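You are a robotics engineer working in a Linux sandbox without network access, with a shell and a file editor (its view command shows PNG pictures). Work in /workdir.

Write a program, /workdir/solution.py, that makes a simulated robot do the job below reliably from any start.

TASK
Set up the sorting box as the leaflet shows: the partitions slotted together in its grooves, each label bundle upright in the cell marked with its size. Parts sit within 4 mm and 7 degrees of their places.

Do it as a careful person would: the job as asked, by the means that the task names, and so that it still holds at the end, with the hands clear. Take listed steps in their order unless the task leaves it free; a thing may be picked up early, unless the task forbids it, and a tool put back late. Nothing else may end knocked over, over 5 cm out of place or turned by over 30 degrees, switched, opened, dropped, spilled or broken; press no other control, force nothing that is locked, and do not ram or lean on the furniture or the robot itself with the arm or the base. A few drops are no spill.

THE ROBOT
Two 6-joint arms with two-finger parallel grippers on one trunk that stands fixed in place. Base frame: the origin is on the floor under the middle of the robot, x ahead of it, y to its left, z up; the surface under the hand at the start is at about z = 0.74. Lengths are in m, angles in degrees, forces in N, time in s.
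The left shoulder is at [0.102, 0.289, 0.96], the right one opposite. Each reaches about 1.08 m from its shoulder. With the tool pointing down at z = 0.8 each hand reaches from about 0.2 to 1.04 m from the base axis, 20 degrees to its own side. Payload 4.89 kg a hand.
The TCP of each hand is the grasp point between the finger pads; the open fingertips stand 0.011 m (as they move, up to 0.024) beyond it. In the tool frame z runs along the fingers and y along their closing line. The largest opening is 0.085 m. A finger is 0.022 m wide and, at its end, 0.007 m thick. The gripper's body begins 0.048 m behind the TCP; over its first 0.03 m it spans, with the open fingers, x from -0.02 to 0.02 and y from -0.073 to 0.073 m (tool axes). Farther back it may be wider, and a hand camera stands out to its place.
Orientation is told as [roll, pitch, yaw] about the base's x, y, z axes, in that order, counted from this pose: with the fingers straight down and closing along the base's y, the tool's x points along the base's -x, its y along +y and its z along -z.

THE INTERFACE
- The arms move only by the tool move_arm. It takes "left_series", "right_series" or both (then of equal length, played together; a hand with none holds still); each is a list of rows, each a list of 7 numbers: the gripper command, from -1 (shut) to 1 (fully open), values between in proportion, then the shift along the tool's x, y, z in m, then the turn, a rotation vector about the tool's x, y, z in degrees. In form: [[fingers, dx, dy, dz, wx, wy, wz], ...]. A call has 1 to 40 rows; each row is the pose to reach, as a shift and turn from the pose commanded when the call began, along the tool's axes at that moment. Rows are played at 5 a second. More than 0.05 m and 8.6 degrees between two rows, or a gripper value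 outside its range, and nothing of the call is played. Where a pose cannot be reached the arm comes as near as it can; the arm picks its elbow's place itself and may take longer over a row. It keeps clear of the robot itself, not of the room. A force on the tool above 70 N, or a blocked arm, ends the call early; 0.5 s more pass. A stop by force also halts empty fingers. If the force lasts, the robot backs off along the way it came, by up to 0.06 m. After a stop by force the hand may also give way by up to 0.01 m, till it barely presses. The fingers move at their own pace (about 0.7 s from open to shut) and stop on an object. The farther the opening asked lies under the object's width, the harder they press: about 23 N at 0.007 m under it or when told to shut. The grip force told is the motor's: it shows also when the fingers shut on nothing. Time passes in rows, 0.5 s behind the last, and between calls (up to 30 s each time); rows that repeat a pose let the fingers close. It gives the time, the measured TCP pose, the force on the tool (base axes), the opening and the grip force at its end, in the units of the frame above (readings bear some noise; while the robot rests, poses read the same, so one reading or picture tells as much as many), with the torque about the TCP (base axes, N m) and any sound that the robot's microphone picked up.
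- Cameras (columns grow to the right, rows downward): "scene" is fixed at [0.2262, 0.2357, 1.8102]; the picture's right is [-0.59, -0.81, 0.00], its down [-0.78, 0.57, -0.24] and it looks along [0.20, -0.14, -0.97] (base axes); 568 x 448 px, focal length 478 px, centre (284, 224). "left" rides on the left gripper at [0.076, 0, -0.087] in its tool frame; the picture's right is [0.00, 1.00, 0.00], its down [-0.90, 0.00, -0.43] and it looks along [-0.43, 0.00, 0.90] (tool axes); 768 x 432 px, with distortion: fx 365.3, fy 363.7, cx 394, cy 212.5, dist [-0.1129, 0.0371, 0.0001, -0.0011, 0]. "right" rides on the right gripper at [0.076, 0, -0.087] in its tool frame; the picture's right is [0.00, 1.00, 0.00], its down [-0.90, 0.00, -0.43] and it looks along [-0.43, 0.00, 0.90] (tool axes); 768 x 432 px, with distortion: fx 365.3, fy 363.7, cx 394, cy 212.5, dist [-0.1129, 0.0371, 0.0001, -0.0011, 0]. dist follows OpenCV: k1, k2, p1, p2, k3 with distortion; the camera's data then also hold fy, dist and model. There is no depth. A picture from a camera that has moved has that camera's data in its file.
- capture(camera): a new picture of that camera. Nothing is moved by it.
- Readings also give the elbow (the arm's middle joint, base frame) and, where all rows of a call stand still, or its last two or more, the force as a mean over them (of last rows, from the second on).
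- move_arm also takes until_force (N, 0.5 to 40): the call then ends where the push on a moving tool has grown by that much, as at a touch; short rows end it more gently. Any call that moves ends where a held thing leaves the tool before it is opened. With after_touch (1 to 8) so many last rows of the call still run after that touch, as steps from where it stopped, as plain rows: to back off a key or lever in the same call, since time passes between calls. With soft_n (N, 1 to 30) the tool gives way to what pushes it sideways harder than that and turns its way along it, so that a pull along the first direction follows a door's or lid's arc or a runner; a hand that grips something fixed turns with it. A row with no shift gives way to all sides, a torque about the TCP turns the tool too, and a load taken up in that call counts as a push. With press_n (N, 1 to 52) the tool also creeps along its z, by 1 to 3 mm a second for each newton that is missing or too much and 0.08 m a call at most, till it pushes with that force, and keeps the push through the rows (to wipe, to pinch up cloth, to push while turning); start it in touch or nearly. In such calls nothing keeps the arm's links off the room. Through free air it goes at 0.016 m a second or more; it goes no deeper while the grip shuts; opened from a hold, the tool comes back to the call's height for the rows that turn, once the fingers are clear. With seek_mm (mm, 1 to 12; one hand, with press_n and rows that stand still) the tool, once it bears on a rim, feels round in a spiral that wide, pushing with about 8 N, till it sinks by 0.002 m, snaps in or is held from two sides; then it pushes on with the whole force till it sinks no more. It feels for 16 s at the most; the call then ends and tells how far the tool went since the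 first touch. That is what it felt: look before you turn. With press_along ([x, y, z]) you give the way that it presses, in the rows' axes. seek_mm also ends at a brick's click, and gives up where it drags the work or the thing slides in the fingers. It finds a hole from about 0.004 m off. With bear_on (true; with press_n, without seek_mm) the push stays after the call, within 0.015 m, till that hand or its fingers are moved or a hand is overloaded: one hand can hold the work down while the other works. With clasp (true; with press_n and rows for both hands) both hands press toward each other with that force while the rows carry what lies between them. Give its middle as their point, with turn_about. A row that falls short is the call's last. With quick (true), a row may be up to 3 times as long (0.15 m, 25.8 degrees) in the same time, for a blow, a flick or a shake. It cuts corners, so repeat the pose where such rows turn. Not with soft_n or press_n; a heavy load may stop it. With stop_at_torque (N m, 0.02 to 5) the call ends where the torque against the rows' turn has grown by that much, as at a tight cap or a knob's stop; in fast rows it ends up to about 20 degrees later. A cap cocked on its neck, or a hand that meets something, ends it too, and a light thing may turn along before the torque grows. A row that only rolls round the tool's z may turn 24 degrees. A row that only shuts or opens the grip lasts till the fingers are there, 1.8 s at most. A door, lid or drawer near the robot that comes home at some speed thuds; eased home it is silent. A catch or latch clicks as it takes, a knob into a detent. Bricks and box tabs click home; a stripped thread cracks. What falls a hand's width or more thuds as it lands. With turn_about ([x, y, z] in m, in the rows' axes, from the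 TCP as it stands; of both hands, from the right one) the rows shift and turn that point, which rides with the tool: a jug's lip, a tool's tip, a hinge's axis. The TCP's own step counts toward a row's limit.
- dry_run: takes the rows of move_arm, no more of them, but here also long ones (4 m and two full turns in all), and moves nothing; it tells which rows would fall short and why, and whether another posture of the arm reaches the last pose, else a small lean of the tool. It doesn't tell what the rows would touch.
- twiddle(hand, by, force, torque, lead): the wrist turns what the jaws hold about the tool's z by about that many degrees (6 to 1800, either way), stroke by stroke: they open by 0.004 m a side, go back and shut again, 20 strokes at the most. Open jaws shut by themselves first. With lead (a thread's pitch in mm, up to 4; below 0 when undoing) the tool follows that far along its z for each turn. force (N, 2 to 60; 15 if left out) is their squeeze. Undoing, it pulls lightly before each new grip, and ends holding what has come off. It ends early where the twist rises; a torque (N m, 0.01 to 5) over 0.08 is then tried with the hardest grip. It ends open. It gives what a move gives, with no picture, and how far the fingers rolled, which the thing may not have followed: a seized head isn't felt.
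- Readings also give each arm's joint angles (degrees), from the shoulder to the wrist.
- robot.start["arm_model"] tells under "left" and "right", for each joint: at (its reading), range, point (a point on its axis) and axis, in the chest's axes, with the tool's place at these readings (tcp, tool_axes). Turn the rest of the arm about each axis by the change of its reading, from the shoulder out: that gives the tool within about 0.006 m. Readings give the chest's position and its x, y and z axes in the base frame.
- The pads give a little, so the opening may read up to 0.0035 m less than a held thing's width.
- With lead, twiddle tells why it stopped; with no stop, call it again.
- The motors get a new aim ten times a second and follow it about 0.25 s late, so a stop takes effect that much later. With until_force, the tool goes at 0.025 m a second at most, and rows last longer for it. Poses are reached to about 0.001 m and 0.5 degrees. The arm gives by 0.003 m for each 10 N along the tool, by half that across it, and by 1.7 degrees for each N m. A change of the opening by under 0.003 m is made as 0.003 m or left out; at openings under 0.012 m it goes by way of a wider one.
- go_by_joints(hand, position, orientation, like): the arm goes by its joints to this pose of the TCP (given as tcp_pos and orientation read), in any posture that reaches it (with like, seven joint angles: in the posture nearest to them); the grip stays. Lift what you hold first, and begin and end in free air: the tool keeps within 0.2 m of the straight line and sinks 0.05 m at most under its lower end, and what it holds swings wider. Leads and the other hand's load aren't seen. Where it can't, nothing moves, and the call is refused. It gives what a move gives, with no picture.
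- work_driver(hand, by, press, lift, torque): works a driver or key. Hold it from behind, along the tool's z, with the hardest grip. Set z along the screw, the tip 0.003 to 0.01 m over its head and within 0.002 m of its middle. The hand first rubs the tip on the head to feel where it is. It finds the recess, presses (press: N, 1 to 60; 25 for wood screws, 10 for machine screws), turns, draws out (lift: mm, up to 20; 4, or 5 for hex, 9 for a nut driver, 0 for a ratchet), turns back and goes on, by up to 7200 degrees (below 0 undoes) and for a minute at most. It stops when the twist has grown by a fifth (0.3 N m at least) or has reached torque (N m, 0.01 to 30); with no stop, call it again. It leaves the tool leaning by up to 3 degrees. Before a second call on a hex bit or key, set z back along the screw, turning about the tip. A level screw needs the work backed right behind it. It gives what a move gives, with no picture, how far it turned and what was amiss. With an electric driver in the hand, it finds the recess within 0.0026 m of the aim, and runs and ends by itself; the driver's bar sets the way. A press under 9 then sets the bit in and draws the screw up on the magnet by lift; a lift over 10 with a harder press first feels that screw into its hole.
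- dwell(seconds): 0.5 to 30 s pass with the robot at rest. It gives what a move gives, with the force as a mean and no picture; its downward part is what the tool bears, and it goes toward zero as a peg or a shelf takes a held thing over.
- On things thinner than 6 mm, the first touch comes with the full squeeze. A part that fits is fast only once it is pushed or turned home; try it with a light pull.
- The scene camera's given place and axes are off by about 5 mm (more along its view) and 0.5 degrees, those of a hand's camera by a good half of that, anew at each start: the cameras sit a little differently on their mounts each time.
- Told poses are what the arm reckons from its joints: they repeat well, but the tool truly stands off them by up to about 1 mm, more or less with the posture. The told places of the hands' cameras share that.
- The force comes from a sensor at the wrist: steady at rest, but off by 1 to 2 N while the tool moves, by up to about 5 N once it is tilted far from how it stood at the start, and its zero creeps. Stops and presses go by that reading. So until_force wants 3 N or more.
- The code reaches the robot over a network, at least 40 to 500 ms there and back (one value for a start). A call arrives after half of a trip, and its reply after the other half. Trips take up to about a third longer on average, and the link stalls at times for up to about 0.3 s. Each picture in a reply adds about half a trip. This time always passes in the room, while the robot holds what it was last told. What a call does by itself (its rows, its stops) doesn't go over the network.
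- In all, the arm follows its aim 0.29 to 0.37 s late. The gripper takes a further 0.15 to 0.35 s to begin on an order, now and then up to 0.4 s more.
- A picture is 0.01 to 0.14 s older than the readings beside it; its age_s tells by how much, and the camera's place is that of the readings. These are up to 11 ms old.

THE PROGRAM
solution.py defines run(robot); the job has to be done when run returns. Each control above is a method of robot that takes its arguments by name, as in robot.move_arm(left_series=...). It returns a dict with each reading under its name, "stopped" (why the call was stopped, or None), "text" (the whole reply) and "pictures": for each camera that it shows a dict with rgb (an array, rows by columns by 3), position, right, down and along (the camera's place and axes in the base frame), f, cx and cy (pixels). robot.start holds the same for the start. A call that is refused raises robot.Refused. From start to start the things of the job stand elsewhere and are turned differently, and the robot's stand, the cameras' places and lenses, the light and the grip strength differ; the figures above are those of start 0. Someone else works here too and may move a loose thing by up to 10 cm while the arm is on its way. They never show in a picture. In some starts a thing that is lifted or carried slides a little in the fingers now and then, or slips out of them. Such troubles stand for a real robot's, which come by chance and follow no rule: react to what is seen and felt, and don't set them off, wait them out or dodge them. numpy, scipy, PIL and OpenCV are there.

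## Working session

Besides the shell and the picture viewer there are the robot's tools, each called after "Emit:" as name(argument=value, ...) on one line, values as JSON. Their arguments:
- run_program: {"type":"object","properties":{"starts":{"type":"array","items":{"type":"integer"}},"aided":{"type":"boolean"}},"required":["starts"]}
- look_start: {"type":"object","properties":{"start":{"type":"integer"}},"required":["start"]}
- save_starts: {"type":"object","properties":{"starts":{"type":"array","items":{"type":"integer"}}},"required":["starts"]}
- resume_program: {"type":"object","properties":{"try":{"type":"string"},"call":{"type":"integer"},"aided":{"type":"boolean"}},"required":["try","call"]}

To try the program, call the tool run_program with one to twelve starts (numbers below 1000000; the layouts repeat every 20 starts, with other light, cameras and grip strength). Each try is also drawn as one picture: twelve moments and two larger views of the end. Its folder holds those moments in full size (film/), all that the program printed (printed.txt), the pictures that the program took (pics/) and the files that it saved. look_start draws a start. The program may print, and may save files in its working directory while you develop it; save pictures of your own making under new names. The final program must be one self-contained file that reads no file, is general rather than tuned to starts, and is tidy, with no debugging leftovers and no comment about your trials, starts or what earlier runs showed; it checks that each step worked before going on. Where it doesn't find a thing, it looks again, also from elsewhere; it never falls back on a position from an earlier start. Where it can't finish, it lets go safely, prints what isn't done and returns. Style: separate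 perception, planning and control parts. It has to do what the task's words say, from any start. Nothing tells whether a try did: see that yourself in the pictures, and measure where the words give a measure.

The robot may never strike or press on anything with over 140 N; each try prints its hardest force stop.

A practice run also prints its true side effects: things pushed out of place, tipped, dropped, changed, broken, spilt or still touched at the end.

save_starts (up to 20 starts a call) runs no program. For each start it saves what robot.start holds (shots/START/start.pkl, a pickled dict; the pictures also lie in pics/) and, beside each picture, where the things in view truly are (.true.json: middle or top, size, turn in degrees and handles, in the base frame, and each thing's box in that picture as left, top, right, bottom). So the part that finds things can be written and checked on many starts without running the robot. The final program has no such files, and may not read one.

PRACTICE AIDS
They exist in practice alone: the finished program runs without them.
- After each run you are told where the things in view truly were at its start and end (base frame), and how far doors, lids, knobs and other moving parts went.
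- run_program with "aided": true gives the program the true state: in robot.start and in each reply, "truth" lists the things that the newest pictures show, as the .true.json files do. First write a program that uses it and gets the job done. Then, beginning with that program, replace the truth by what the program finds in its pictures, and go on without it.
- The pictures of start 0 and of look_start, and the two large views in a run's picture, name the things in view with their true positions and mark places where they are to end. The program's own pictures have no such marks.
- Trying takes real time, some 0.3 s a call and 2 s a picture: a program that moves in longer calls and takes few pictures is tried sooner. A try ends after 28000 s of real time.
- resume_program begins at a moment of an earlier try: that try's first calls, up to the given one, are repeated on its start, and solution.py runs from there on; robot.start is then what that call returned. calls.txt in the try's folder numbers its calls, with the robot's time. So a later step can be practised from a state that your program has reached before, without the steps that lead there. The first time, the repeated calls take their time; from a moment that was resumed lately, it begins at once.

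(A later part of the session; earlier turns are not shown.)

```bash
cd /workdir && cat src/10_geometry.py src/20_models.py
```

```text
"""Sets up the label sorting box: partitions into the grooves, label bundles into their cells.

Parts of this file: geometry, models of the things, perception, planning, control, the job.
Poses are 4 x 4 matrices, lengths are in metres and angles in degrees unless said otherwise.
"""
import collections
import contextlib
import functools
import itertools

import cv2
import numpy as np
from scipy.spatial.transform import Rotation

MM = 1e-3
X, Y, Z = np.eye(3)
TOOL_DOWN = np.diag([-1.0, 1.0, -1.0])


# ======================================================================================
# Geometry
# ======================================================================================

def turn(axis, degrees):
    return Rotation.from_rotvec(np.multiply(axis, degrees), degrees=True).as_matrix()


def pose(position=(0, 0, 0), rotation=np.eye(3)):
    result = np.eye(4)
    result[:3, :3], result[:3, 3] = rotation, position
    return result


def inverse(p):
    return pose(-p[:3, :3].T @ p[:3, 3], p[:3, :3].T)


def apply(p, points):
    return np.asarray(points) @ p[:3, :3].T + p[:3, 3]


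def shifted(p, shift):
    """The pose moved along the base axes."""
    return pose(p[:3, 3] + shift, p[:3, :3])


def raised(p, height):
    return shifted(p, Z * height)


def backed(tool, distance):
    """The tool pose drawn back along the fingers."""
    return tool @ pose(-Z * distance)


def half_turned(p):
    return p @ pose(rotation=turn(Z, 180))


def to_twist(p):
    """Shift and rotation vector (radians) of a pose."""
    return np.r_[p[:3, 3], Rotation.from_matrix(p[:3, :3]).as_rotvec()]


def from_twist(twist):
    return pose(twist[:3], Rotation.from_rotvec(twist[3:]).as_matrix())


def gap(a, b):
    """Distance and angle between two poses."""
    twist = to_twist(inverse(a) @ b)
    return np.linalg.norm(twist[:3]), np.degrees(np.linalg.norm(twist[3:]))


def unit(vectors):
    return vectors / (np.linalg.norm(vectors, axis=-1, keepdims=True) + 1e-12)


def angle_between(a, b):
    return np.degrees(np.arccos(np.clip(unit(a) @ unit(b), -1, 1)))


def heading(vector):
    return np.degrees(np.arctan2(vector[1], vector[0]))


def wrapped(degrees):
    return (degrees + 180) % 360 - 180


def tool_rotation(yaw, pitch=0):
    return turn(Z, yaw) @ turn(Y, pitch) @ TOOL_DOWN


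def lean_and_yaw(tool):
    """A tool pose's lean from straight down, as a rotation vector, and its yaw before leaning."""
    lean = unit(np.cross(-Z, tool[:3, 2])) * angle_between(-Z, tool[:3, 2])
    return lean, heading(turn(lean, 1).T @ -tool[:3, 0])


def spread(millimetres, degrees):
    """Standard deviations of a twist."""
    return np.r_[np.broadcast_to(millimetres, 3) * MM, np.radians(np.broadcast_to(degrees, 3))]


def square(centre, half):
    """An area as its low and its high x and y."""
    return np.array([np.subtract(centre[:2], half), np.add(centre[:2], half)])


def grid(area, step):
    """Places (x, y) all over an area, in rows and columns."""
    return np.stack(np.meshgrid(*(np.arange(low, high, step) for low, high in zip(*area)), indexing="ij"), -1)


def block(xs, ys, zs):
    """A cuboid as its low and its high corner, from its spans in millimetres."""
    return np.sort(np.array([xs, ys, zs], float).T, axis=0) * MM


def corners(cuboid):
    return np.array(list(itertools.product(*cuboid.T)))


def first_hit(frame, blocks, eye, targets, grow=0.0):
    """How far along the way from the eye to each target a block is met (1 is the target)."""
    local = inverse(frame)
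    start = apply(local, eye)
    way = apply(local, targets) - start
    way[np.abs(way) < 1e-9] = 1e-9
    nearest = np.full(way.shape[:-1], np.inf)
    for low, high in blocks:
        a, b = (low - grow - start) / way, (high + grow - start) / way
        enter, leave = np.minimum(a, b).max(-1), np.maximum(a, b).min(-1)
        nearest = np.where((enter < leave) & (enter > 0), np.minimum(nearest, enter), nearest)
    return nearest


def distance_to(frame, blocks, points):
    """Signed distance of each point from the nearest block."""
    local = apply(inverse(frame), points)
    nearest = np.full(local.shape[:-1], np.inf)
    for low, high in blocks:
        outside = np.maximum(low - local, local - high)
        signed = np.linalg.norm(np.maximum(outside, 0), axis=-1) + np.minimum(outside.max(-1), 0)
        nearest = np.minimum(nearest, signed)
    return nearest


def skin(blocks, step):
    """Points on the faces of the blocks, at most a step apart."""
    points = []
    for low, high in blocks:
        counts = np.ceil((high - low) / step).astype(int) + 1
        index = np.indices(counts).reshape(3, -1).T
        on_face = ((index == 0) | (index == counts - 1)).any(1)
        points.append(low + (high - low) * index[on_face] / (counts - 1))
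    return np.vstack(points)


# ======================================================================================
# Models of the things (given in millimetres)
# ======================================================================================

SIZES = {"S": "yellow", "M": "green", "L": "blue", "XL": "red", "XXL": "orange", "XXXL": "white"}
CELLS = dict(zip(SIZES, [(x, y) for y in (18, -18) for x in (-48, 0, 48)]))
# Ranges of hue (degrees), saturation and brightness under white light.
COLOUR_RANGES = {
    "yellow": ((41, 53), (0.48, 1), (30, 999)), "green": ((124, 142), (0.34, 1), (22, 999)),
    "blue": ((207, 227), (0.42, 1), (25, 999)), "red": ((-7, 12), (0.42, 1), (25, 999)),
    "orange": ((22, 32), (0.64, 1), (35, 999)), "white": ((-999, 999), (0, 0.15), (80, 999)),
    "black": ((-999, 999), (0, 0.16), (0, 62)), "wood": ((19, 38), (0.27, 0.62), (45, 999)),
    "pale wood": ((35, 46), (0.17, 0.48), (55, 999)), "dark wood": ((13, 24), (0.24, 0.7), (22, 135)),
    "mat": ((151, 169), (0.2, 0.42), (20, 999)), "table": ((-999, 999), (0, 0.17), (68, 999))}
COLOURS = list(COLOUR_RANGES)
# Width and strokes of the printed letters, for a height of 1.
LETTERS = {
    "S": (0.97, [[(0.77, 0.75), (0.67, 0.89), (0.48, 0.93), (0.28, 0.89), (0.19, 0.74), (0.29, 0.6),
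                  (0.68, 0.45), (0.81, 0.29), (0.71, 0.12), (0.48, 0.07), (0.25, 0.11), (0.14, 0.26)]]),
    "M": (1.21, [[(0.19, 0.05), (0.2, 0.92), (0.3, 0.92), (0.6, 0.08), (0.91, 0.92), (1.01, 0.92),
                  (1.02, 0.05)]]),
    "L": (0.89, [[(0.2, 0.95), (0.2, 0.08), (0.78, 0.08)]]),
    "X": (0.97, [[(0.14, 0.05), (0.8, 0.95)], [(0.17, 0.95), (0.83, 0.05)]])}
FLOOR, RIM = 12 * MM, 46 * MM
CROSS_GROOVES = (-24 * MM, 24 * MM)
BUNDLE_HALF = np.array([21, 15, 24]) * MM
PLATE, PLATE_HEIGHT = 3 * MM, 34 * MM
UPSIDE_DOWN = pose(Z * PLATE_HEIGHT, turn(X, 180))    # a partition, within the same outline
TABLE_HEIGHT, BOARD_THICKNESS, RAIL_HEIGHT = 0.74, 9 * MM, 8 * MM


class Shape:
    """What a thing is made of: solid blocks, visible edges and coloured patches.

    rests are the rotations in which it can lie on a level surface; with only one, it never tips.
    aliases are poses, in its own axes, with much the same outline; its marks tell them apart.
    """

    def __init__(self, blocks, lines, patches, rests, aliases=(), marks=()):
        self.blocks, self.lines, self.patches, self.rests = blocks, lines, patches, rests
        self.aliases, self.marks = aliases, marks
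        self.play = spread(5, (10, 10, 8)) if len(rests) > 1 else spread((5, 5, 0.5), (0.1, 0.1, 8))
        self.corners = np.vstack([corners(b) for b in blocks])
        self.feet = self.corners[self.corners[:, 2] < 1 * MM]
        self.middle = (self.corners.min(0) + self.corners.max(0)) / 2
        self.skin = skin(blocks, 5 * MM)
        points, tangents = [], []
        for a, b in np.array(lines, float) * MM:
            count = max(1, int(np.linalg.norm(b - a) / (2.5 * MM)) - 1)
            points += [a + (b - a) * (k + 1) / (count + 1) for k in range(count)]
            tangents += [unit(b - a)] * count
        self.edge_points, self.edge_tangents = np.array(points), np.array(tangents)
        self.spots = np.vstack([spots for spots, _, _ in patches])
        self.spot_normals = np.vstack([[normal] * len(spots) for spots, normal, _ in patches])
        self.spot_colours = np.hstack([[COLOURS.index(colour)] * len(spots)
                                       for spots, _, colour in patches])
        self.main_colours = np.flatnonzero(np.bincount(self.spot_colours) > len(self.spots) / 4)


def patch(xs, ys, zs, normal, colour):
    return np.array(list(itertools.product(xs, ys, zs)), float) * MM, normal, colour


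def mark(points, normal, ink):
    """Points on a face, its normal, and how far each point stands out from the rest."""
    return points, normal, unit((ink - ink.mean()).ravel())


def lettering(text, height, middle, right, up):
    """Text printed on a face, as a mark."""
    starts = np.cumsum([0] + [LETTERS[letter][0] for letter in text])
    scale = min(height, 25 / starts[-1])
    strokes = [(np.add(stroke, (start - starts[-1] / 2, -0.5)) * scale + (14, 8)) * 8
               for letter, start in zip(text, starts) for stroke in LETTERS[letter][1]]
    canvas = cv2.polylines(np.zeros((129, 225), np.float32), [np.int32(s + 0.5) for s in strokes], False, 1,
                           int(1.6 * scale))
    ink = cv2.GaussianBlur(canvas, (0, 0), 5)[::4, 8:-8:4]
    rows, columns = np.indices(ink.shape).reshape(2, -1, 1) / 2
    return mark((middle + (columns - 13) * right + (rows - 8) * up) * MM, np.cross(right, up), ink)


def slot_marks():
    """The slots of the long partition, as they show on its top and on its faces."""
    sides = [([0], [34], Z), ([1.5], [28, 30, 32], Y), ([-1.5], [28, 30, 32], -Y)]
    bands = [(x, *patch(x / MM + np.arange(-9, 9.1, 0.5), *side, None)[:2])
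             for x in CROSS_GROOVES for side in sides]
    return [mark(points, normal, np.clip(3 - np.abs(points[:, 0] - x) / MM, 0, 1))
            for x, points, normal in bands]


def loop(points):
    return list(zip(points, points[1:] + points[:1]))


def rectangle(x, y, half_x, half_y, z):
    return loop([(x + a * half_x, y + b * half_y, z) for a, b in ((1, 1), (-1, 1), (-1, -1), (1, -1))])


def box_shape():
    """Origin in the middle of the underside, x along the rows from S to L."""
    blocks = [block((-79.5, 79.5), (-43.5, 43.5), (0, 12))]
    lines = rectangle(0, 0, 79.5, 43.5, 46) + rectangle(0, 0, 79.5, 43.5, 0)
    patches = []
    for s in (-1, 1):
        blocks += [block((-79.5, 79.5), (s * 34.5, s * 43.5), (0, 46)),
                   block((s * 70.5, s * 79.5), (-43.5, 43.5), (0, 46))]
        lines += [((s * 79.5, y, 0), (s * 79.5, y, 46)) for y in (-43.5, 43.5)]
        lines += [((x - 20, s * 34.5, 46), (x + 20, s * 34.5, 46)) for x in (-48, 0, 48)]
        lines += [((s * 70.5, y - 14, 46), (s * 70.5, y + 14, 46)) for y in (-18, 18)]
        patches += [patch(np.linspace(-76, 76, 14), [s * 40], [46], Z, "wood"),
                    patch([s * 76], np.linspace(-28, 28, 6), [46], Z, "wood")]
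    for size, (x, y) in CELLS.items():
        lines += rectangle(x, y, 19, 13, 12.3)
        patches += [patch([x - 15, x - 5, x + 5, x + 15], [y - 10, y + 10], [12.3], Z, SIZES[size])]
    return Shape(blocks, lines, patches, [turn(Z, 0)])


def bundle_shape(size, colour):
    """Origin in the middle, z towards the lettered top, x across the coloured band."""
    lines, patches = [], []
    for x in (-21, -15.1, 15.1, 21):
        y, z = (14.7, 23.7) if abs(x) == 21 else (15, 24)
        lines += loop([(x, y, z), (x, -y, z), (x, -y, -z), (x, y, -z)])
    for a, b in itertools.product((-1, 1), repeat=2):
        lines += [((-15, a * 15, b * 24), (15, a * 15, b * 24))]
    for s in (-1, 1):
        patches += [patch([-12, 0, 12], [-12, 12], [s * 24], s * Z, colour),
                    patch([-13, 13], [-7, 7], [s * 24], s * Z, colour),
                    patch([-18, 18], [-12, -4, 4, 12], [s * 24], s * Z, "black"),
                    patch([-12, 0, 12], [s * 15], [-21.5, -9, 9, 22], s * Y, colour),
                    patch([-18, 18], [s * 15], [-21, -10, 0, 10, 21], s * Y, "black"),
                    patch([s * 21], [-12, 0, 12], [-21, -7, 7, 21], s * X, "black")]
    rests = [turn(X, 0), turn(X, 90), turn(Y, 90)]
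    aliases = [pose(rotation=turn(axis, 180)) for axis in (Z, X, Y)]
    marks = [lettering(size, 13, Z * 24, X, Y)]
    marks += [lettering(size, 10.7, s * Y * 15 + Z * 15, -s * X, Z) for s in (-1, 1)]
    return Shape([block((-21, 21), (-15, 15), (-24, 24))], lines, patches, rests, aliases, marks)


def partition_shape(half_outline, blocks, colour, patches, *details):
    """Origin in the middle of the lower edge, x along it, z up; the outline is mirrored in x."""
    outline = half_outline + [(-x, z) for x, z in reversed(half_outline)]
    lines, sides = [], []
    for s in (-1, 1):
        lines += [line for line in loop([(x, s * 1.5, z) for x, z in outline])
                  if np.linalg.norm(np.subtract(*line)) > 6]
        sides += [patch(xs, [s * 1.5], zs, s * Y, colour) for xs, zs in patches]
    tops = [patch(xs, [0], [max(zs) + 2], Z, colour) for xs, zs in patches]
    return Shape(blocks, lines, sides + tops, [turn(X, 0), turn(X, 90), turn(X, -90)], *details)


def holder_shape(half):
    """The two rails between which a partition stands at first."""
    blocks = [block((-half, half), (s * 2, s * 9), (0, 8)) for s in (-1, 1)]
    lines = rectangle(0, 0, half, 9, 8) + rectangle(0, 0, half, 9, 0)
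    tops = patch(np.linspace(3 - half, half - 3, 8), [-5.5, 5.5], [8], Z, "wood")
    return Shape(blocks, lines, [tops], [turn(Z, 0)])


def racked_shape(plate, holder):
    """A partition together with its holder."""
    showing = [(spots[spots[:, 2] > RAIL_HEIGHT], *rest) for spots, *rest in plate.patches]
    return Shape(plate.blocks + holder.blocks, plate.lines + holder.lines, showing + holder.patches,
                 holder.rests)


BOX = box_shape()
BUNDLES = {size: bundle_shape(size, colour) for size, colour in SIZES.items()}
LONG = partition_shape(
    [(20, 34), (22, 32), (22, 17), (26, 17), (26, 32), (28, 34), (70.5, 34), (73, 31.5), (73, 2),
     (71, 0)],
    [block((-73, 73), (-1.5, 1.5), (0, 34))], "pale wood",
    [([-70, -58, -45, -32, -16, -5, 5, 16, 32, 45, 58, 70], [3, 13, 23, 32])],
    [pose(X * x * MM) @ flip for x in range(-8, 9, 2) for flip in (np.eye(4), UPSIDE_DOWN)], slot_marks())
CROSS = partition_shape(
    [(11, 43), (14, 34), (34.5, 34), (37, 31.5), (37, 2), (35, 0), (4, 0), (2, 2), (2, 17)],
    [block((-37, 37), (-1.5, 1.5), (0, 34)), block((-12.5, 12.5), (-1.5, 1.5), (34, 43))],
    "dark wood", [([-34, -26, -18, 18, 26, 34], [3, 13, 23, 32]), ([-8, 8], [13, 27, 41])])
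HOLDERS = {LONG: holder_shape(60), CROSS: holder_shape(30.5)}
RACKED = {plate: racked_shape(plate, holder) for plate, holder in HOLDERS.items()}

FULL_OPENING = 85 * MM
CAMERA_IN_TOOL = np.array([76, 0, -87]) * MM


def fingertip(opening):
    """How far the fingertips stand beyond the TCP; they swing forward as they close."""
    return np.sqrt(0.0575 ** 2 - (0.037 - (FULL_OPENING - opening) / 2) ** 2) - 0.033


def gripper_blocks(opening):
    """The hand in its tool frame: pads first, then links, palm, wrist and camera."""
    inner, tip = opening / 2 / MM, fingertip(opening) / MM
    blocks = [block((-11, 11), (s * inner, s * (inner + 7)), (tip - 38, tip)) for s in (-1, 1)]
    for s in (-1, 1):
        blocks += [block((-8, 8), (s * (inner + 7), s * (inner + 13)), (tip - 38, tip - 6)),
                   block((-19, 19), (s * inner, s * (inner + 16)), (tip - 48, tip - 37)),
                   block((-14, 14), (s * inner, s * (inner + 32)), (tip - 58, tip - 43)),
                   block((-19, 19), (s * 0.6 * inner, s * (52 + inner / 2)), (-92, tip - 56))]
    return blocks + [block((-20, 20), (-42, 42), (-103, -48)), block((-56, -30), (-18, 18), (-122, -85)),
                     block((-38, 38), (-38, 38), (-190, -103)), block((64, 98), (-16, 16), (-117, -84))]


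class Thing:
    """A shape at a place. A part also has a seat: its pose in the finished box, in the box's axes.

    The pose is None while it is not known. While a hand holds the part, it is where it was taken.
    """

    def __init__(self, name, shape, place=None, seat=None):
        self.name, self.shape, self.pose, self.seat = name, shape, place, seat
        self.held = False

    @property
    def is_bundle(self):
        return self.shape in BUNDLES.values()

    @property
    def middle(self):
        return apply(self.pose, self.shape.middle)

    @property
    def solid(self):
        return self.pose, self.shape.blocks

    def at(self, place):
        return Thing(self.name, self.shape, place, self.seat)


def parts_in_order():
    """The parts in the order of the leaflet."""
    parts = [Thing("long partition", LONG, seat=pose(Z * FLOOR))]
    parts += [Thing(f"{name} cross partition", CROSS, seat=pose((x, 0, FLOOR), turn(Z, 90)))
              for name, x in zip(("left", "right"), CROSS_GROOVES)]
    parts += [Thing(f"bundle {size}", BUNDLES[size], seat=pose((x * MM, y * MM, FLOOR + BUNDLE_HALF[2])))
              for size, (x, y) in CELLS.items()]
    return parts
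```

```bash
cd /workdir && cat src/40_plan.py
```

```text
# ======================================================================================
# Planning
# ======================================================================================

WRIST_LIMIT = 165
PARKING = {"left": pose((0.25, 0.8, 1.2), tool_rotation(60)),
           "right": pose((0.25, -0.8, 1.2), tool_rotation(-60))}
TRAVEL_HEIGHT = 0.14    # of the TCP over the mat: what it holds then clears the filled box
TALLEST = 0.06    # of the things on the mat
MAT_REACH = 0.13    # from the box to the mat's far edge, behind which the leaflet stands
APPROACH = 35 * MM
HIGHEST_RELEASE = 18 * MM    # over its seat: from there the cell or the grooves guide a part down
AWKWARD = 6    # cost of a grasp from which on it pays to make room first
# The 24 ways to stand squarely: upright ones first, then those with the top to the left or the robot.
ATTITUDES = sorted(Rotation.create_group("O").as_matrix().round(), key=lambda r: -r[:, 2] @ (-1, 2, 9))

# hold is the part's pose in the tool's axes, and width what lies between the pads. The fingers come
# with this opening, and feel by sink beyond their place for what the part lies on.
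Grasp = collections.namedtuple("Grasp", "hold width cost sink opening")
# A part is put down in the pose rest; without one it is taken for the box.
Move = collections.namedtuple("Move", "side grasp rest")


def arm_heading(tool, side):
    """The direction in which the arm stretches; its wrist stands off to one side of that."""
    sign = 1 if side == "left" else -1
    reach = backed(tool, 0.242)[:2, 3] - (0.06, sign * 0.42)
    return heading(reach) + sign * np.degrees(np.arcsin(min(1, 0.134 / np.linalg.norm(reach))))


def wrist_angle(tool, side="left"):
    """How far the arm's last joint is turned in this pose."""
    return heading(np.cross(turn(Z, arm_heading(tool, side)) @ Y, tool[:3, 2]) @ tool[:3, :3])


def is_comfortable(tool, side="left"):
    """Whether the wrist has room and the hand leans, if much, to the robot or sideways."""
    lean = angle_between(tool[:3, 2], -Z)
    return abs(wrist_angle(tool, side)) < WRIST_LIMIT and (lean < 30 or lean < 56 and tool[0, 2] > -0.3)


def attitudes_for(part):
    """How a part may be let go on the mat: a partition not on its end or head, but so that it tips over."""
    fit = [r for r in ATTITUDES if part.is_bundle or r[2, 2] > 0.5 or abs(r[2, 1]) > 0.5]
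    unfit = [r for r in ATTITUDES if not any(r is other for other in fit)]
    return fit + [turn(np.cross(r[:, 1], Z), tilt) @ r for r in unfit for tilt in (35, -35)]


def eye_pose(eye, yaw, pitch):
    """The tool pose that puts the hand's camera at the eye."""
    rotation = tool_rotation(yaw, pitch)
    return pose(eye - rotation @ CAMERA_IN_TOOL, rotation)


def survey_poses(centre):
    """Tool poses that show the box and all round it: five wide views, three close ones and a wide one."""
    views = [((0, 0, 0.5), 0, 25), ((0, -0.13, 0.38), 0, 25), ((-0.15, -0.05, 0.33), 0, 0),
             ((0, 0.13, 0.38), 0, 25), ((0, 0.2, 0.33), -90, 0), ((0, 0.076, 0.23), -90, 0),
             ((-0.076, 0, 0.23), 0, 0), ((0, -0.076, 0.23), 90, 0), ((0, -0.2, 0.33), 90, 0)]
    return [eye_pose(centre + offset, yaw, pitch) for offset, yaw, pitch in views]


def clearance(tool, opening, solids):
    """The least distance of the hand from some solids, as far as it is small."""
    blocks = gripper_blocks(opening)
    tips, room = apply(tool, np.vstack([corners(b) for b in blocks])), 0.03
    for frame, theirs in solids:
        nearest = distance_to(frame, theirs, tips).min()
        if nearest < 0.04:
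            room = min(room, nearest, distance_to(tool, blocks, apply(frame, skin(theirs, 5 * MM))).min())
    return room


def lowest_point(tool, opening):
    return min(apply(tool, corners(b))[:, 2].min() for b in gripper_blocks(opening))


def grasps_at(tip, approach, closing, width, cost=0, sink=0):
    """The grasps, with either finger on either side, whose fingertips reach this point."""
    rotations = [np.column_stack([np.cross(line, approach), line, approach]) for line in (closing, -closing)]
    return [Grasp(inverse(pose(tip - approach * fingertip(width), rotation)), width, cost, sink, None)
            for rotation in rotations]


def partition_grasps(part):
    """From the top by the faces, as for the box: a cross partition by its tab."""
    if part.shape is CROSS:
        return grasps_at(Z * (PLATE_HEIGHT + 1 * MM), -Z, Y, PLATE)
    return [grasp for x in (0, -12, 12, -36, 36, -48, 48)
            for grasp in grasps_at(X * x * MM + Z * (PLATE_HEIGHT - 14 * MM), -Z, Y, PLATE, abs(x) / 10)]


def pinches(points, axis, closing, approach):
    """Grasps of a plate across one of its axes, all along it and at several depths.

    The fingers may close a little askew to that axis. Shallow grasps feel for what lies beneath.
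    """
    across, grasps = np.cross(closing, approach), []
    along = points @ across
    for offset in np.linspace(along.min() + 4 * MM, along.max() - 4 * MM, int(np.ptp(along) / (7 * MM)) + 1):
        between = points[np.abs(along - offset) < 10 * MM]
        levels = between @ axis
        sides = [between[np.abs(levels - level) < 0.5 * MM] for level in (levels.min(), levels.max())]
        firsts = np.array([side[(side @ approach).argmin()] for side in sides])
        if np.ptp(levels) < np.ptp(points @ axis) * 0.75:
            continue
        for depth, cost in ((12, 0), (7, 1), (4, 2.5), (1.8, 3.5))[:2 if axis[1] else 4]:
            reach = (firsts @ approach).max() + depth * MM
            held = [side[side @ approach < reach] for side in sides]
            middle = np.mean([side.mean(0) for side in held], axis=0)
            cost += np.linalg.norm(middle - points.mean(0)) / 0.04 + abs(middle @ across - offset) / 0.01
            tip = across * offset + approach * reach + closing * (middle @ closing)
            grasps += grasps_at(tip, approach, closing, np.ptp(levels), cost, 4 * MM * (depth < 5))
    return grasps


def fallen_partition_grasps(part):
    """Grasps from about above for a partition that lies anyhow: by its faces, its edges or its ends."""
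    down, grasps = -part.pose[2, :3], []
    for axis in (Y, Z, X) if part.shape is CROSS else (Y, Z):
        slope = 90 - angle_between(axis, down)
        for askew in (0, np.clip(slope, -20, 20))[:1 + (abs(slope) > 4)]:
            closing = turn(unit(np.cross(down, axis)), askew) @ axis
            steepest = unit(down - closing * (down @ closing))
            for lean in (0, 18, -18, 36, -36):
                approach = turn(closing, lean) @ steepest
                slant = angle_between(approach, down)
                if slant < 55:
                    grasps += [grasp._replace(cost=grasp.cost + abs(askew) / 10 + slant / 25)
                               for grasp in pinches(part.shape.skin, axis, closing, approach)]
    return grasps


def squared(grasp):
    """The grasp once the fingers have shut: they turn a plate square to themselves by its faces."""
    if grasp.width > 2 * PLATE:
        return grasp
    normal = grasp.hold[:3, 1] * np.sign(grasp.hold[1, 1])
    pivot = pose(Z * (fingertip(PLATE) - 6 * MM))
    swing = pose(rotation=turn(unit(np.cross(normal, Y)), angle_between(normal, Y)))
    return grasp._replace(hold=pivot @ swing @ inverse(pivot) @ grasp.hold)


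def bundle_grasps(bundle, lean):
    """From the side that is up, or leaning from there by an angle about the fingers' line."""
    down = -bundle.pose[2, :3]
    vertical = np.abs(down).argmax()
    straight = np.eye(3)[vertical] * np.sign(down[vertical])
    depths = ((13 if vertical == 2 and not lean else 16, 0), (8, 6))
    grasps = []
    for axis, way, slide, (depth, cost) in itertools.product(
            {0, 1, 2} - {vertical}, {lean, -lean}, (0, -7, 7, -14, 14), depths):
        closing = np.eye(3)[axis]
        approach, across = turn(closing, way) @ straight, np.cross(closing, straight)
        if abs(slide) * MM < np.abs(across) @ BUNDLE_HALF - 6 * MM:
            surface = (BUNDLE_HALF / (np.abs(approach) + 1e-9)).min()
            tip = approach * (depth * MM - surface) + across * slide * MM
            cost += 2 * (axis != 1) + abs(slide) / 4
            grasps += grasps_at(tip, approach, closing, 2 * BUNDLE_HALF[axis], cost)
    return grasps


class Planner:
    """Chooses how one hand moves parts. reaches tells whether its arm can take a tool pose."""

    def __init__(self, scene, side, reaches, failed):
        self.scene, self.side, self.reaches, self.failed = scene, side, reaches, failed

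    def room_at(self):
        return self.scene.bare_mat()

    def fit(self, part, grasp):
        """The grasp with the opening that suits the room round the part and its full cost, if any."""
        scene, tool = self.scene, part.pose @ inverse(grasp.hold)
        floor = min(scene.level, apply(part.pose, part.shape.corners)[:, 2].min())
        solids, fits = [other.solid for other in scene.others(part)], []
        if (not is_comfortable(tool, self.side) or lowest_point(tool, grasp.width) < floor - grasp.sink / 8
                or clearance(tool, grasp.width, solids) < 0.3 * MM):
            return None
        overhang = max(0, apply(tool, CAMERA_IN_TOOL)[0] - scene.box.middle[0] - MAT_REACH)
        cost = grasp.cost + 30 * overhang + (wrist_angle(tool, self.side) / 110) ** 4
        cost += 8 * sum(np.less(gap(grasp.hold, hold), (6 * MM, 10)).all() for hold in self.failed[part.name])
        for margin, narrow in ((10, 0), (7, 1), (5, 2.5), (3, 5)):
            opening = min(grasp.width + 2 * margin * MM, FULL_OPENING)
            way = [backed(tool, back) for back in (0, APPROACH / 2, APPROACH)]
            room = min(clearance(place, opening, solids) for place in way)
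            fingers = apply(tool, skin(gripper_blocks(opening + 4 * MM)[:2], 12 * MM))
            risk = max(0, 5 - room / MM) + 0.3 * scene.unknown(fingers).sum()
            if room > 0.8 * MM and min(clearance(place, opening, [part.solid]) for place in way) > 1.5 * MM:
                fits.append(grasp._replace(opening=opening, cost=cost + narrow + risk))
            if risk < 1:
                break
        return min(fits, key=lambda fit: fit.cost, default=None)

    def grasps(self, part, candidates):
        """Those of the grasps that the hand has room for and can reach, the best first."""
        fits = filter(None, (self.fit(part, grasp) for grasp in sorted(candidates, key=lambda g: g.cost)))
        fits = sorted(itertools.islice(fits, 80), key=lambda fit: fit.cost)
        return (grasp for grasp in fits[:16] if self.reaches(part.pose @ inverse(grasp.hold)))

    def rests(self, part, grasp, attitudes):
        """Poses on the bare mat in which the hand can let go of the part, the roomiest first."""
        scene, solids = self.scene, [other.solid for other in self.scene.others(part)]
        places = grid(scene.work_area, 0.02).reshape(-1, 2)
        places = places[self.room_at(places) > 0.025]
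        attitudes = [r for r in attitudes if angle_between(r @ grasp.hold[2, :3], -Z) < 55]
        poses = settled_poses(part.shape, attitudes, places, lambda _: scene.level)
        outlines = part.shape.skin[::7] @ poses[:, :3, :3].transpose(0, 2, 1) + poses[:, None, :3, 3]
        room = np.min([self.room_at(outlines) + 0.01, *(distance_to(*s, outlines) for s in solids)], (0, 2))
        rank = np.repeat(np.arange(len(attitudes)), len(places))
        remoteness = np.linalg.norm(poses[:, :2, 3] - (0.45, 0.29), axis=1)
        for k in np.argsort(2 * MM * rank + 0.02 * remoteness - np.minimum(room, 0.05))[:120]:
            tool = poses[k] @ inverse(grasp.hold)
            if (room[k] > 0.015 and is_comfortable(tool, self.side)
                    and lowest_point(tool, grasp.width) > scene.level - grasp.sink
                    and clearance(tool, grasp.opening, solids) > 5 * MM and self.reaches(tool)):
                yield poses[k]

    def turning_grasps(self, bundle):
        """Grasps that lean so that a quarter turn brings the bundle's top further up."""
        if self.room_at(bundle.middle) < 0.025:
            return []
        upside_down = bundle.pose[2, 2] < -0.5
        leaning = [grasp for grasp in bundle_grasps(bundle, 45) if upside_down or grasp.hold[2, 2] < -0.5]
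        return self.grasps(bundle, leaning)

    def is_easy_to_turn(self, bundle):
        return any(grasp.cost < 0.75 * AWKWARD for grasp in itertools.islice(self.turning_grasps(bundle), 1))

    def shift(self, part, grasps, attitudes):
        """A move to a free place; a bundle is to be upright there, or fit to be turned further."""
        for grasp in itertools.islice(grasps, 4):
            for rest in itertools.islice(self.rests(part, squared(grasp), attitudes), 30):
                if not part.is_bundle or rest[2, 2] > 0.5 or self.is_easy_to_turn(part.at(rest)):
                    return Move(self.side, grasp, rest)
        return None

    def move_aside(self, part):
        """A move to a free place; the hand leans if it cannot get at a bundle otherwise."""
        choices = ([bundle_grasps(part, lean) for lean in (0, 25)] if part.is_bundle
                   else [fallen_partition_grasps(part)])
        moves = (self.shift(part, self.grasps(part, choice), attitudes_for(part)) for choice in choices)
        return next(filter(None, moves), None)

    def move_partition(self, part):
        """The left hand takes it for the box; the right one takes it to hand it over."""
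        if self.side == "left":
            grasps = self.grasps(part, partition_grasps(part))
        else:
            free = [grasp for grasp in fallen_partition_grasps(part) if leaves_top_free(part, grasp)]
            grasps = (grasp for grasp in self.grasps(part, free) if handover(part, squared(grasp))[1])
        return next((Move(self.side, grasp, None) for grasp in grasps), None)

    def move(self, part):
        """The next move that brings a part nearer to its seat, if this hand can make one."""
        if not part.is_bundle:
            return self.move_partition(part)
        if self.side == "right":
            return self.move_aside(part)
        if part.pose[2, 2] > 0.7:
            grasp = next(self.grasps(part, bundle_grasps(part, 0)), None)
            return Move(self.side, grasp, None) if grasp else self.move_aside(part)
        higher = [r for r in ATTITUDES if r[2, 2] > part.pose[2, 2] + 0.5]
        return self.shift(part, self.turning_grasps(part), higher) or self.move_aside(part)


def leaves_top_free(part, grasp):
    """Whether the hand comes about square to the side from which the other one takes a partition."""
    tool = inverse(grasp.hold)
    top = apply(inverse(partition_grasps(part)[0].hold), Z * fingertip(PLATE))
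    on_top = distance_to(tool, gripper_blocks(grasp.width), top) < 12 * MM
    return -0.6 < tool[2, 2] < 0.35 and not (on_top and part.shape is CROSS)


def obstacles(scene, part):
    """The loose bundles that may stand in the way of taking a part, the nearest first."""
    def distance(other):
        return distance_to(*part.solid, apply(other.pose, other.shape.skin)).min()

    loose = [other for other in scene.others(part) if other.is_bundle and not scene.is_seated(other)]
    return sorted((other for other in loose if distance(other) < 0.05), key=distance)


def strays(scene, part):
    """The other parts that lie astray in the box, the topmost first."""
    astray = [other for other in scene.others(part) if other in scene.parts and scene.is_astray(other)]
    return sorted(astray, key=lambda other: -other.middle[2])


def handover(part, grasp):
    """Where the right hand holds out a partition, and the left hand's grasp, if there is room for one.

    Each hand comes from its own side, and both lean alike.
    """
    across, down = unit(grasp.hold[2, :3] + Z), unit(grasp.hold[2, :3] - Z)
    options = []
    for taking in partition_grasps(part):
        rotation = np.array([np.cross(down, across), across, -down])
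        place = pose((0.45, 0, 1.0) - rotation @ part.shape.middle, rotation)
        left, right = place @ inverse(taking.hold), place @ inverse(grasp.hold)
        taking = taking._replace(opening=PLATE + 20 * MM)
        room = clearance(left, taking.opening, [(right, gripper_blocks(grasp.width + 10 * MM))])
        if room > 3 * MM and is_comfortable(left) and is_comfortable(right, "right"):
            cost = taking.cost + max(0, 14 - room / MM) + abs(wrist_angle(left)) / 150
            options.append((cost, place, taking))
    return min(options, key=lambda option: option[0])[1:] if options else (None, None)


def choose_seat(scene, part, hold):
    """The part's seat or its half turn: a bundle is to read like its mark, if the wrist allows."""
    def wrist(seat):
        return abs(wrist_angle(scene.box.pose @ seat @ inverse(hold)))

    if part.is_bundle and wrist(part.seat) < WRIST_LIMIT:
        return part.seat
    return min(part.seat, half_turned(part.seat), key=wrist)


def entry_stages(part):
    """The way from hovering to a little below the rim, as runs of poses in the seat's axes.

    A partition is hardly shorter than its grooves allow. So one end dips in first and is pushed
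    against the back of its groove, and then the other end is lowered.
    """
    rim = RIM - FLOOR
    if part.is_bundle:
        return [[pose(Z * height) for height in stage] for stage in ([54 * MM], [52 * MM, rim - 6 * MM])]
    half = part.shape.corners[:, 0].max()

    def placed(along, height, slant):
        corner = (half + along * MM, 0, rim + height * MM)
        return pose(corner, turn(Y, np.degrees(slant * MM / half / 2))) @ pose(-X * half)

    return [[placed(-0.5, 10, 8)], [placed(-0.5, 8, 8), placed(-0.5, -4.5, 8), placed(0.8, -4.5, 8)],
            [placed(-0.2, -4.5, 8), placed(0, -7, 0)]]


def is_caught(part, actual, planned):
    """Whether a lower corner of a part has stayed higher than planned, or has gone astray."""
    errors = apply(actual, part.shape.feet) - apply(planned, part.shape.feet)
    return errors[:, 2].max() > 3.3 * MM or np.abs(errors[:, :2]).max() > 3 * MM


def unjammed(scene, part):
    """The straight pose of a part that is stuck on the way down to its seat; None for any other part."""
    seat = scene.seat_of(part)
    errors = apply(part.pose, part.shape.feet) - apply(seat, part.shape.feet)
    inside = np.linalg.norm(errors[:, :2].mean(0)) < 8 * MM and errors[:, 2].min() < RIM - FLOOR - 2 * MM
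    return raised(seat, errors[:, 2].max()) if inside and gap(seat, part.pose)[1] < 30 else None


def release_height(scene, part, tool, openings):
    """How far over the tool pose for its seat a part is let go, so that the fingers touch nothing."""
    solids = [other.solid for other in scene.others(part)]
    return next((height for height in np.arange(0, HIGHEST_RELEASE, 0.5 * MM)
                 if all(clearance(raised(tool, height), opening, solids) > 0.9 * MM for opening in openings)),
                HIGHEST_RELEASE)
```

```bash
cd /workdir && cat src/50_control.py src/55_lookout.py
```

```text
# ======================================================================================
# Control
# ======================================================================================

class Mishap(Exception):
    """A step has not turned out as planned."""


class Arm:
    """One arm with its gripper and camera; aim is the pose that it was last told to take."""

    def __init__(self, robot, side):
        self.robot, self.side, self.camera = robot, side, Camera()
        self.part, self.grasp, self.has_lost_part = None, None, False
        self.read(robot.start)
        self.aim, self.grip = self.pose, FULL_OPENING
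        self.first_posture = list(robot.start[f"{side}_joint angles"])

    def read(self, reply):
        angles = Rotation.from_euler("xyz", reply[f"{self.side}_orientation"], degrees=True)
        self.pose = pose(reply[f"{self.side}_tcp_pos"], angles.as_matrix() @ TOOL_DOWN)
        self.opening = min(reply[f"{self.side}_opening"], FULL_OPENING)
        if self.part and self.opening < PLATE / 2:
            self.has_lost_part = True

    def catch_up(self):
        """Reads the arm anew: a hard stop of the other one may have moved it."""
        self.read(self.robot.dwell(seconds=0.5))
        if gap(self.aim, self.pose)[0] > 3 * MM:
            self.aim = self.pose

    @property
    def solid(self):
        return self.pose, gripper_blocks(self.opening)

    @property
    def load(self):
        """The held part at its present place."""
        return self.part.at(self.pose @ self.grasp.hold)

    def hold(self, part, grasp=None):
        """Notes what the hand holds from now on."""
        for thing, held in ((self.part, False), (part, True)):
            if thing:
                thing.held = held
        self.part, self.grasp, self.has_lost_part = part, grasp, False

    # ---- rows

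    def path(self, targets, step, degrees):
        """Poses from the aim through the targets, the way round that keeps the wrist in its range."""
        def state(tool):
            lean, yaw = lean_and_yaw(tool)
            unwound = arm_heading(tool, self.side) + wrist_angle(tool, self.side)
            return np.r_[tool[:3, 3], lean, unwound + wrapped(yaw - unwound)]

        states = []
        for start, end in itertools.pairwise(map(state, (self.aim, *targets))):
            shift, lean, yaw = map(np.linalg.norm, np.split(end - start, (3, 6)))
            count = max(shift / step, (lean + yaw) / degrees)
            states += list(np.linspace(start, end, int(np.ceil(count)) + 1)[1:])
        return [pose(s[:3], turn(s[3:6], 1) @ tool_rotation(s[6])) for s in states]

    def series(self, poses):
        """Poses as the rows of a call; their turn goes on smoothly beyond half a circle."""
        twists = [to_twist(inverse(self.aim) @ p) for p in poses]
        for before, twist in itertools.pairwise(twists):
            if np.linalg.norm(twist[3:] - before[3:]) > np.pi:
                twist[3:] -= 2 * np.pi * unit(twist[3:])
        fingers = 2 * float(self.grip) / FULL_OPENING - 1
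        rows = [[fingers, *twist[:3].tolist(), *np.degrees(twist[3:]).tolist()] for twist in twists]
        return {f"{self.side}_series": rows}

    def play(self, poses, **options):
        """Sends poses as rows. Tells whether the hand got to the last one unhindered."""
        for first in range(0, len(poses), 21):
            batch = poses[first:first + 21]
            reply = self.robot.move_arm(**self.series(batch), **options)
            self.read(reply)
            distance, angle = gap(batch[-1], self.pose)
            hindered = reply["stopped"] or distance > 0.02 or angle > 5
            self.aim = self.pose if hindered else batch[-1]
            slipped = "left the tool" in (reply["stopped"] or "")
            if self.part and (slipped or self.has_lost_part):
                self.has_lost_part = True
                raise Mishap(f"the {self.part.name} has slipped out of the fingers")
            if reply["stopped"] and not slipped and "until_force" not in options:
                raise Mishap(f"the {self.side} arm was stopped on its way")
            if hindered:
                return False
        self.aim = self.aim @ from_twist(0.15 * to_twist(inverse(self.aim) @ self.pose))
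        return distance < 3 * MM and angle < 2

    # ---- motions

    def move(self, *targets, step=0.04, degrees=8, **options):
        return self.play(self.path(targets, step, degrees) + [targets[-1]] * 2, **options)

    def feel(self, *targets, step=3 * MM, force=5):
        """Moves slowly and stops at a touch. Tells whether it got there without one."""
        return self.move(*targets, step=step, degrees=1.5, until_force=force)

    def stops_to(self, target, height):
        """Up to the height, across, and down to the target."""
        return [raised(p, max(0, height - p[2, 3])) for p in (self.aim, target)] + [target]

    def travel(self, target, height=0):
        """Goes through free air, and makes up for the drift of a long way. Tells if it got there."""
        arrived = self.move(*self.stops_to(target, height))
        if 2 * MM < gap(self.pose, target)[0] < 0.02:
            self.aim = pose(self.pose[:3, 3], self.aim[:3, :3])
            arrived = self.move(target)
        return arrived

    def unwind(self, target):
        """Goes to a pose by its joints, into the posture that it had at the start."""
        angles = Rotation.from_matrix(target[:3, :3] @ TOOL_DOWN).as_euler("xyz", degrees=True)
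        try:
            self.read(self.robot.go_by_joints(hand=self.side, position=target[:3, 3].tolist(),
                                              orientation=angles.tolist(), like=self.first_posture))
        except self.robot.Refused:
            raise Mishap(f"the {self.side} arm is stuck") from None
        self.aim = self.pose

    def reaches(self, target, height=0):
        """Whether the arm could travel to a pose; nothing moves."""
        poses = self.path(self.stops_to(target, height), 0.1, 30) + [target]
        return "fall short" not in self.robot.dry_run(**self.series(poses))["text"]

    def rise(self, height):
        """Goes straight up to a height, gently at first."""
        for top, step in ((min(height, self.aim[2, 3] + 0.02), 0.005), (height, 0.02)):
            if top > self.aim[2, 3] + 2 * MM:
                self.move(raised(self.aim, top - self.aim[2, 3]), step=step)

        self.grip = min(opening, FULL_OPENING)
        self.play([self.aim] * 5)

    def let_go(self, opening, distance=APPROACH):
        """Opens and draws the fingers back."""
        self.hold(None)
        self.set_grip(opening)
        self.move(backed(self.aim, distance), step=0.01)

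    def close_on(self, place, grasp):
        """Brings the open fingers round a part in this pose and shuts them. Tells if they have it."""
        tool = place @ inverse(grasp.hold)
        touched = not self.feel(backed(tool, -grasp.sink), step=4 * MM)
        if gap(self.pose, tool)[0] < 2.5 * MM + grasp.sink:
            if touched:
                self.move(backed(self.aim, 1.5 * MM))
            self.set_grip(0)
            if max(grasp.width - 5 * MM, PLATE / 2) < self.opening < grasp.width + 4 * MM:
                return True
        self.let_go(grasp.opening)
        return False


# ======================================================================================
# Looking
# ======================================================================================

class GiveUp(Exception):
    """The job cannot be finished."""


class Lookout:
    """Brings the hands' cameras to where they see what the scene needs to know."""

    def __init__(self, robot, scene, arm, helper):
        self.robot, self.scene, self.arm, self.helper = robot, scene, arm, helper

    def travel_height(self, arm):
        """The height of the TCP at which the hand and its load pass over everything."""
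        reach = np.linalg.norm(apply(arm.grasp.hold, arm.part.shape.corners), axis=1).max() if arm.part else 0
        return self.scene.level + max(TRAVEL_HEIGHT, TALLEST + 0.01 + reach)

    def park(self, arm):
        """Takes an arm out of the other one's way."""
        for go in (functools.partial(arm.travel, height=self.travel_height(arm)), arm.unwind):
            if gap(arm.aim, PARKING[arm.side])[0] > 0.03:
                go(PARKING[arm.side])

    def send(self, arm, tool):
        """Has an arm travel over all things to a pose that it has to reach."""
        arm.travel(tool, self.travel_height(arm))
        if gap(arm.pose, tool)[0] > 0.01 or gap(arm.pose, tool)[1] > 3:
            raise Mishap(f"the {arm.side} arm does not get where it should")

    def bring_helper(self):
        """Points the right hand's camera at the box."""
        self.helper.travel(eye_pose(self.scene.box.pose[:3, 3] + (0.19, -0.27, 0.21), 125, -35))

    def view(self, arm, hiding=()):
        picture = self.robot.capture(camera=arm.side)["pictures"][arm.side]
        return View(picture, arm.camera, [self.arm.solid, self.helper.solid, *hiding])

    def view_from(self, tool):
        """A picture of the left hand's camera from this tool pose."""
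        arm = self.arm
        arm.grip = arm.grip if arm.part else FULL_OPENING
        arm.travel(tool, self.travel_height(arm))
        return self.view(arm, [arm.load.solid] if arm.part else [])

    def views_round(self, tool, count):
        """Pictures with the hand rolled to one wrist angle after another; the last is from this pose."""
        rolls = np.copysign(1, wrist_angle(tool)) * np.array([0, 80, 160, -65])
        return [self.view_from(tool @ pose(rotation=turn(Z, roll))) for roll in rolls[count - 1::-1]]

    def pose_over(self, place, yaw):
        """A tool pose over a place, or towards the box from it as far as the arm's reach demands."""
        centre = raised(self.scene.box.pose, TRAVEL_HEIGHT)[:3, 3]
        offset = np.minimum(place - centre, MAT_REACH * X + Y) * (1, 1, 0)
        for share in (1, 0.7, 0.4):
            tools = [pose(centre + share * offset, tool_rotation(yaw + k)) for k in (0, 180)]
            tool = min(tools, key=lambda t: abs(wrist_angle(t)))
            if self.arm.reaches(tool):
                break
        return tool

    # ---- the whole work place

    def find_box(self):
        """Looks for the box from high up, at one place after another."""
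        self.park(self.helper)
        for x, y in ((0.47, 0), (0.42, 0.2), (0.42, -0.15), (0.55, 0.05)):
            view = self.view_from(eye_pose(np.array([x, y, 1.25]), 0, 25))
            if self.scene.seek_box([view], square((x + 0.025, y), (0.275, 0.35))):
                return
        raise GiveUp("the box is not to be found")

    def get_ready(self):
        """Calibrates both cameras on the box and finds the things. Tells if that worked."""
        self.find_box()
        views = [self.view_from(tool) for tool in survey_poses(self.scene.box.pose[:3, 3])]
        if not self.scene.calibrate(views):
            return False
        self.scene.take_stock(views[:5] + views[-1:])
        own = self.view_from(self.pose_over(self.scene.box.middle, -90))
        self.bring_helper()
        return self.scene.track_box([own]) and self.scene.calibrate([self.view(self.helper)])

    def survey(self):
        """Looks over the whole work place and finds all things anew."""
        scene = self.scene
        self.park(self.helper)
        if scene.box.pose is None:
            self.find_box()
        poses = survey_poses(scene.box.pose[:3, 3])
        views = [self.view_from(tool) for tool in poses[:5] + poses[-1:]]
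        if not (scene.track_box(views) or scene.seek_box(views, scene.work_area)):
            self.find_box()
            raise Mishap("the box is far from where it was")
        scene.take_stock(views)

    def search_for(self, part):
        """Surveys, and then looks closely at one place after another. Tells if the part was found."""
        part.pose = None
        self.survey()
        if self.look_at(part):
            return True
        part.pose = None
        for x, y in itertools.product((0, -0.12, 0.12, -0.24), (0, 0.14, -0.14, -0.26, 0.26)):
            place = self.scene.box.middle + (x, y, 0)
            views = self.views_round(self.pose_over(place, 0), 3)
            if self.scene.seek_fallen(views, part, square(place, 0.08)):
                return True
        print(f"The {part.name} is not to be found.")
        return False

    # ---- single things

    def views_of(self, part, count):
        """Close pictures of the place where a part is thought to be."""
        self.park(self.helper)
        axes = part.pose[:3, :3].T
        yaw = heading(axes[0] if abs(axes[0, 2]) < 0.7 else axes[1])
        return self.views_round(self.pose_over(part.middle, yaw), count)

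    def look_round(self, part):
        """Looks for a part all round its place. Tells if it was found."""
        views = self.views_of(part, 4)
        self.scene.track_box(views)
        return self.scene.seek_fallen(views, part, square(part.middle, 0.1))

    def look_at(self, part):
        """Looks closely at a part, and round its place if it is not there. Tells if it was found."""
        return part.pose is not None and (self.scene.track(self.views_of(part, 2), part, PERFECT)
                                          or self.look_round(part))

    def view_box(self):
        """Pictures of both cameras, with the helper at its post, that show the box where it was."""
        views = [self.view(self.arm), self.view(self.helper)]
        if not self.scene.track_box(views, [self.arm.load] if self.arm.part else []):
            raise Mishap("the box is not where it was")
        return views

    def measure_load(self):
        """Finds with both cameras where the box is and how the left hand holds its part."""
        arm, load = self.arm, self.arm.load
        if not self.scene.track_held(self.view_box(), load, arm.grasp.hold[1, :3]):
            raise Mishap(f"the {load.name} does not sit in the fingers as it did")
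        arm.grasp = arm.grasp._replace(hold=inverse(arm.pose) @ load.pose)

    def measure_offer(self, taking):
        """Finds how the right hand holds a partition, from the side of the left hand's grasp."""
        helper, load = self.helper, self.helper.load
        views = self.views_round(backed(load.pose @ inverse(taking.hold), 0.1), 2)
        if not self.scene.track_offered(views, load, backed(helper.pose, -fingertip(helper.opening))):
            raise Mishap(f"the {load.name} does not sit in the right hand as it should")
        helper.grasp = helper.grasp._replace(hold=inverse(helper.pose) @ load.pose)

    def inspect(self):
        """Looks into the box from all sides. Tells whether every part is in its seat."""
        self.park(self.helper)
        views = self.views_round(self.pose_over(self.scene.box.middle, 0), 4)
        scene = self.scene
        if not (scene.track_box(views) and all(scene.track(views, part) for part in scene.parts)):
            self.survey()
        return all(map(scene.is_seated, scene.parts))
```

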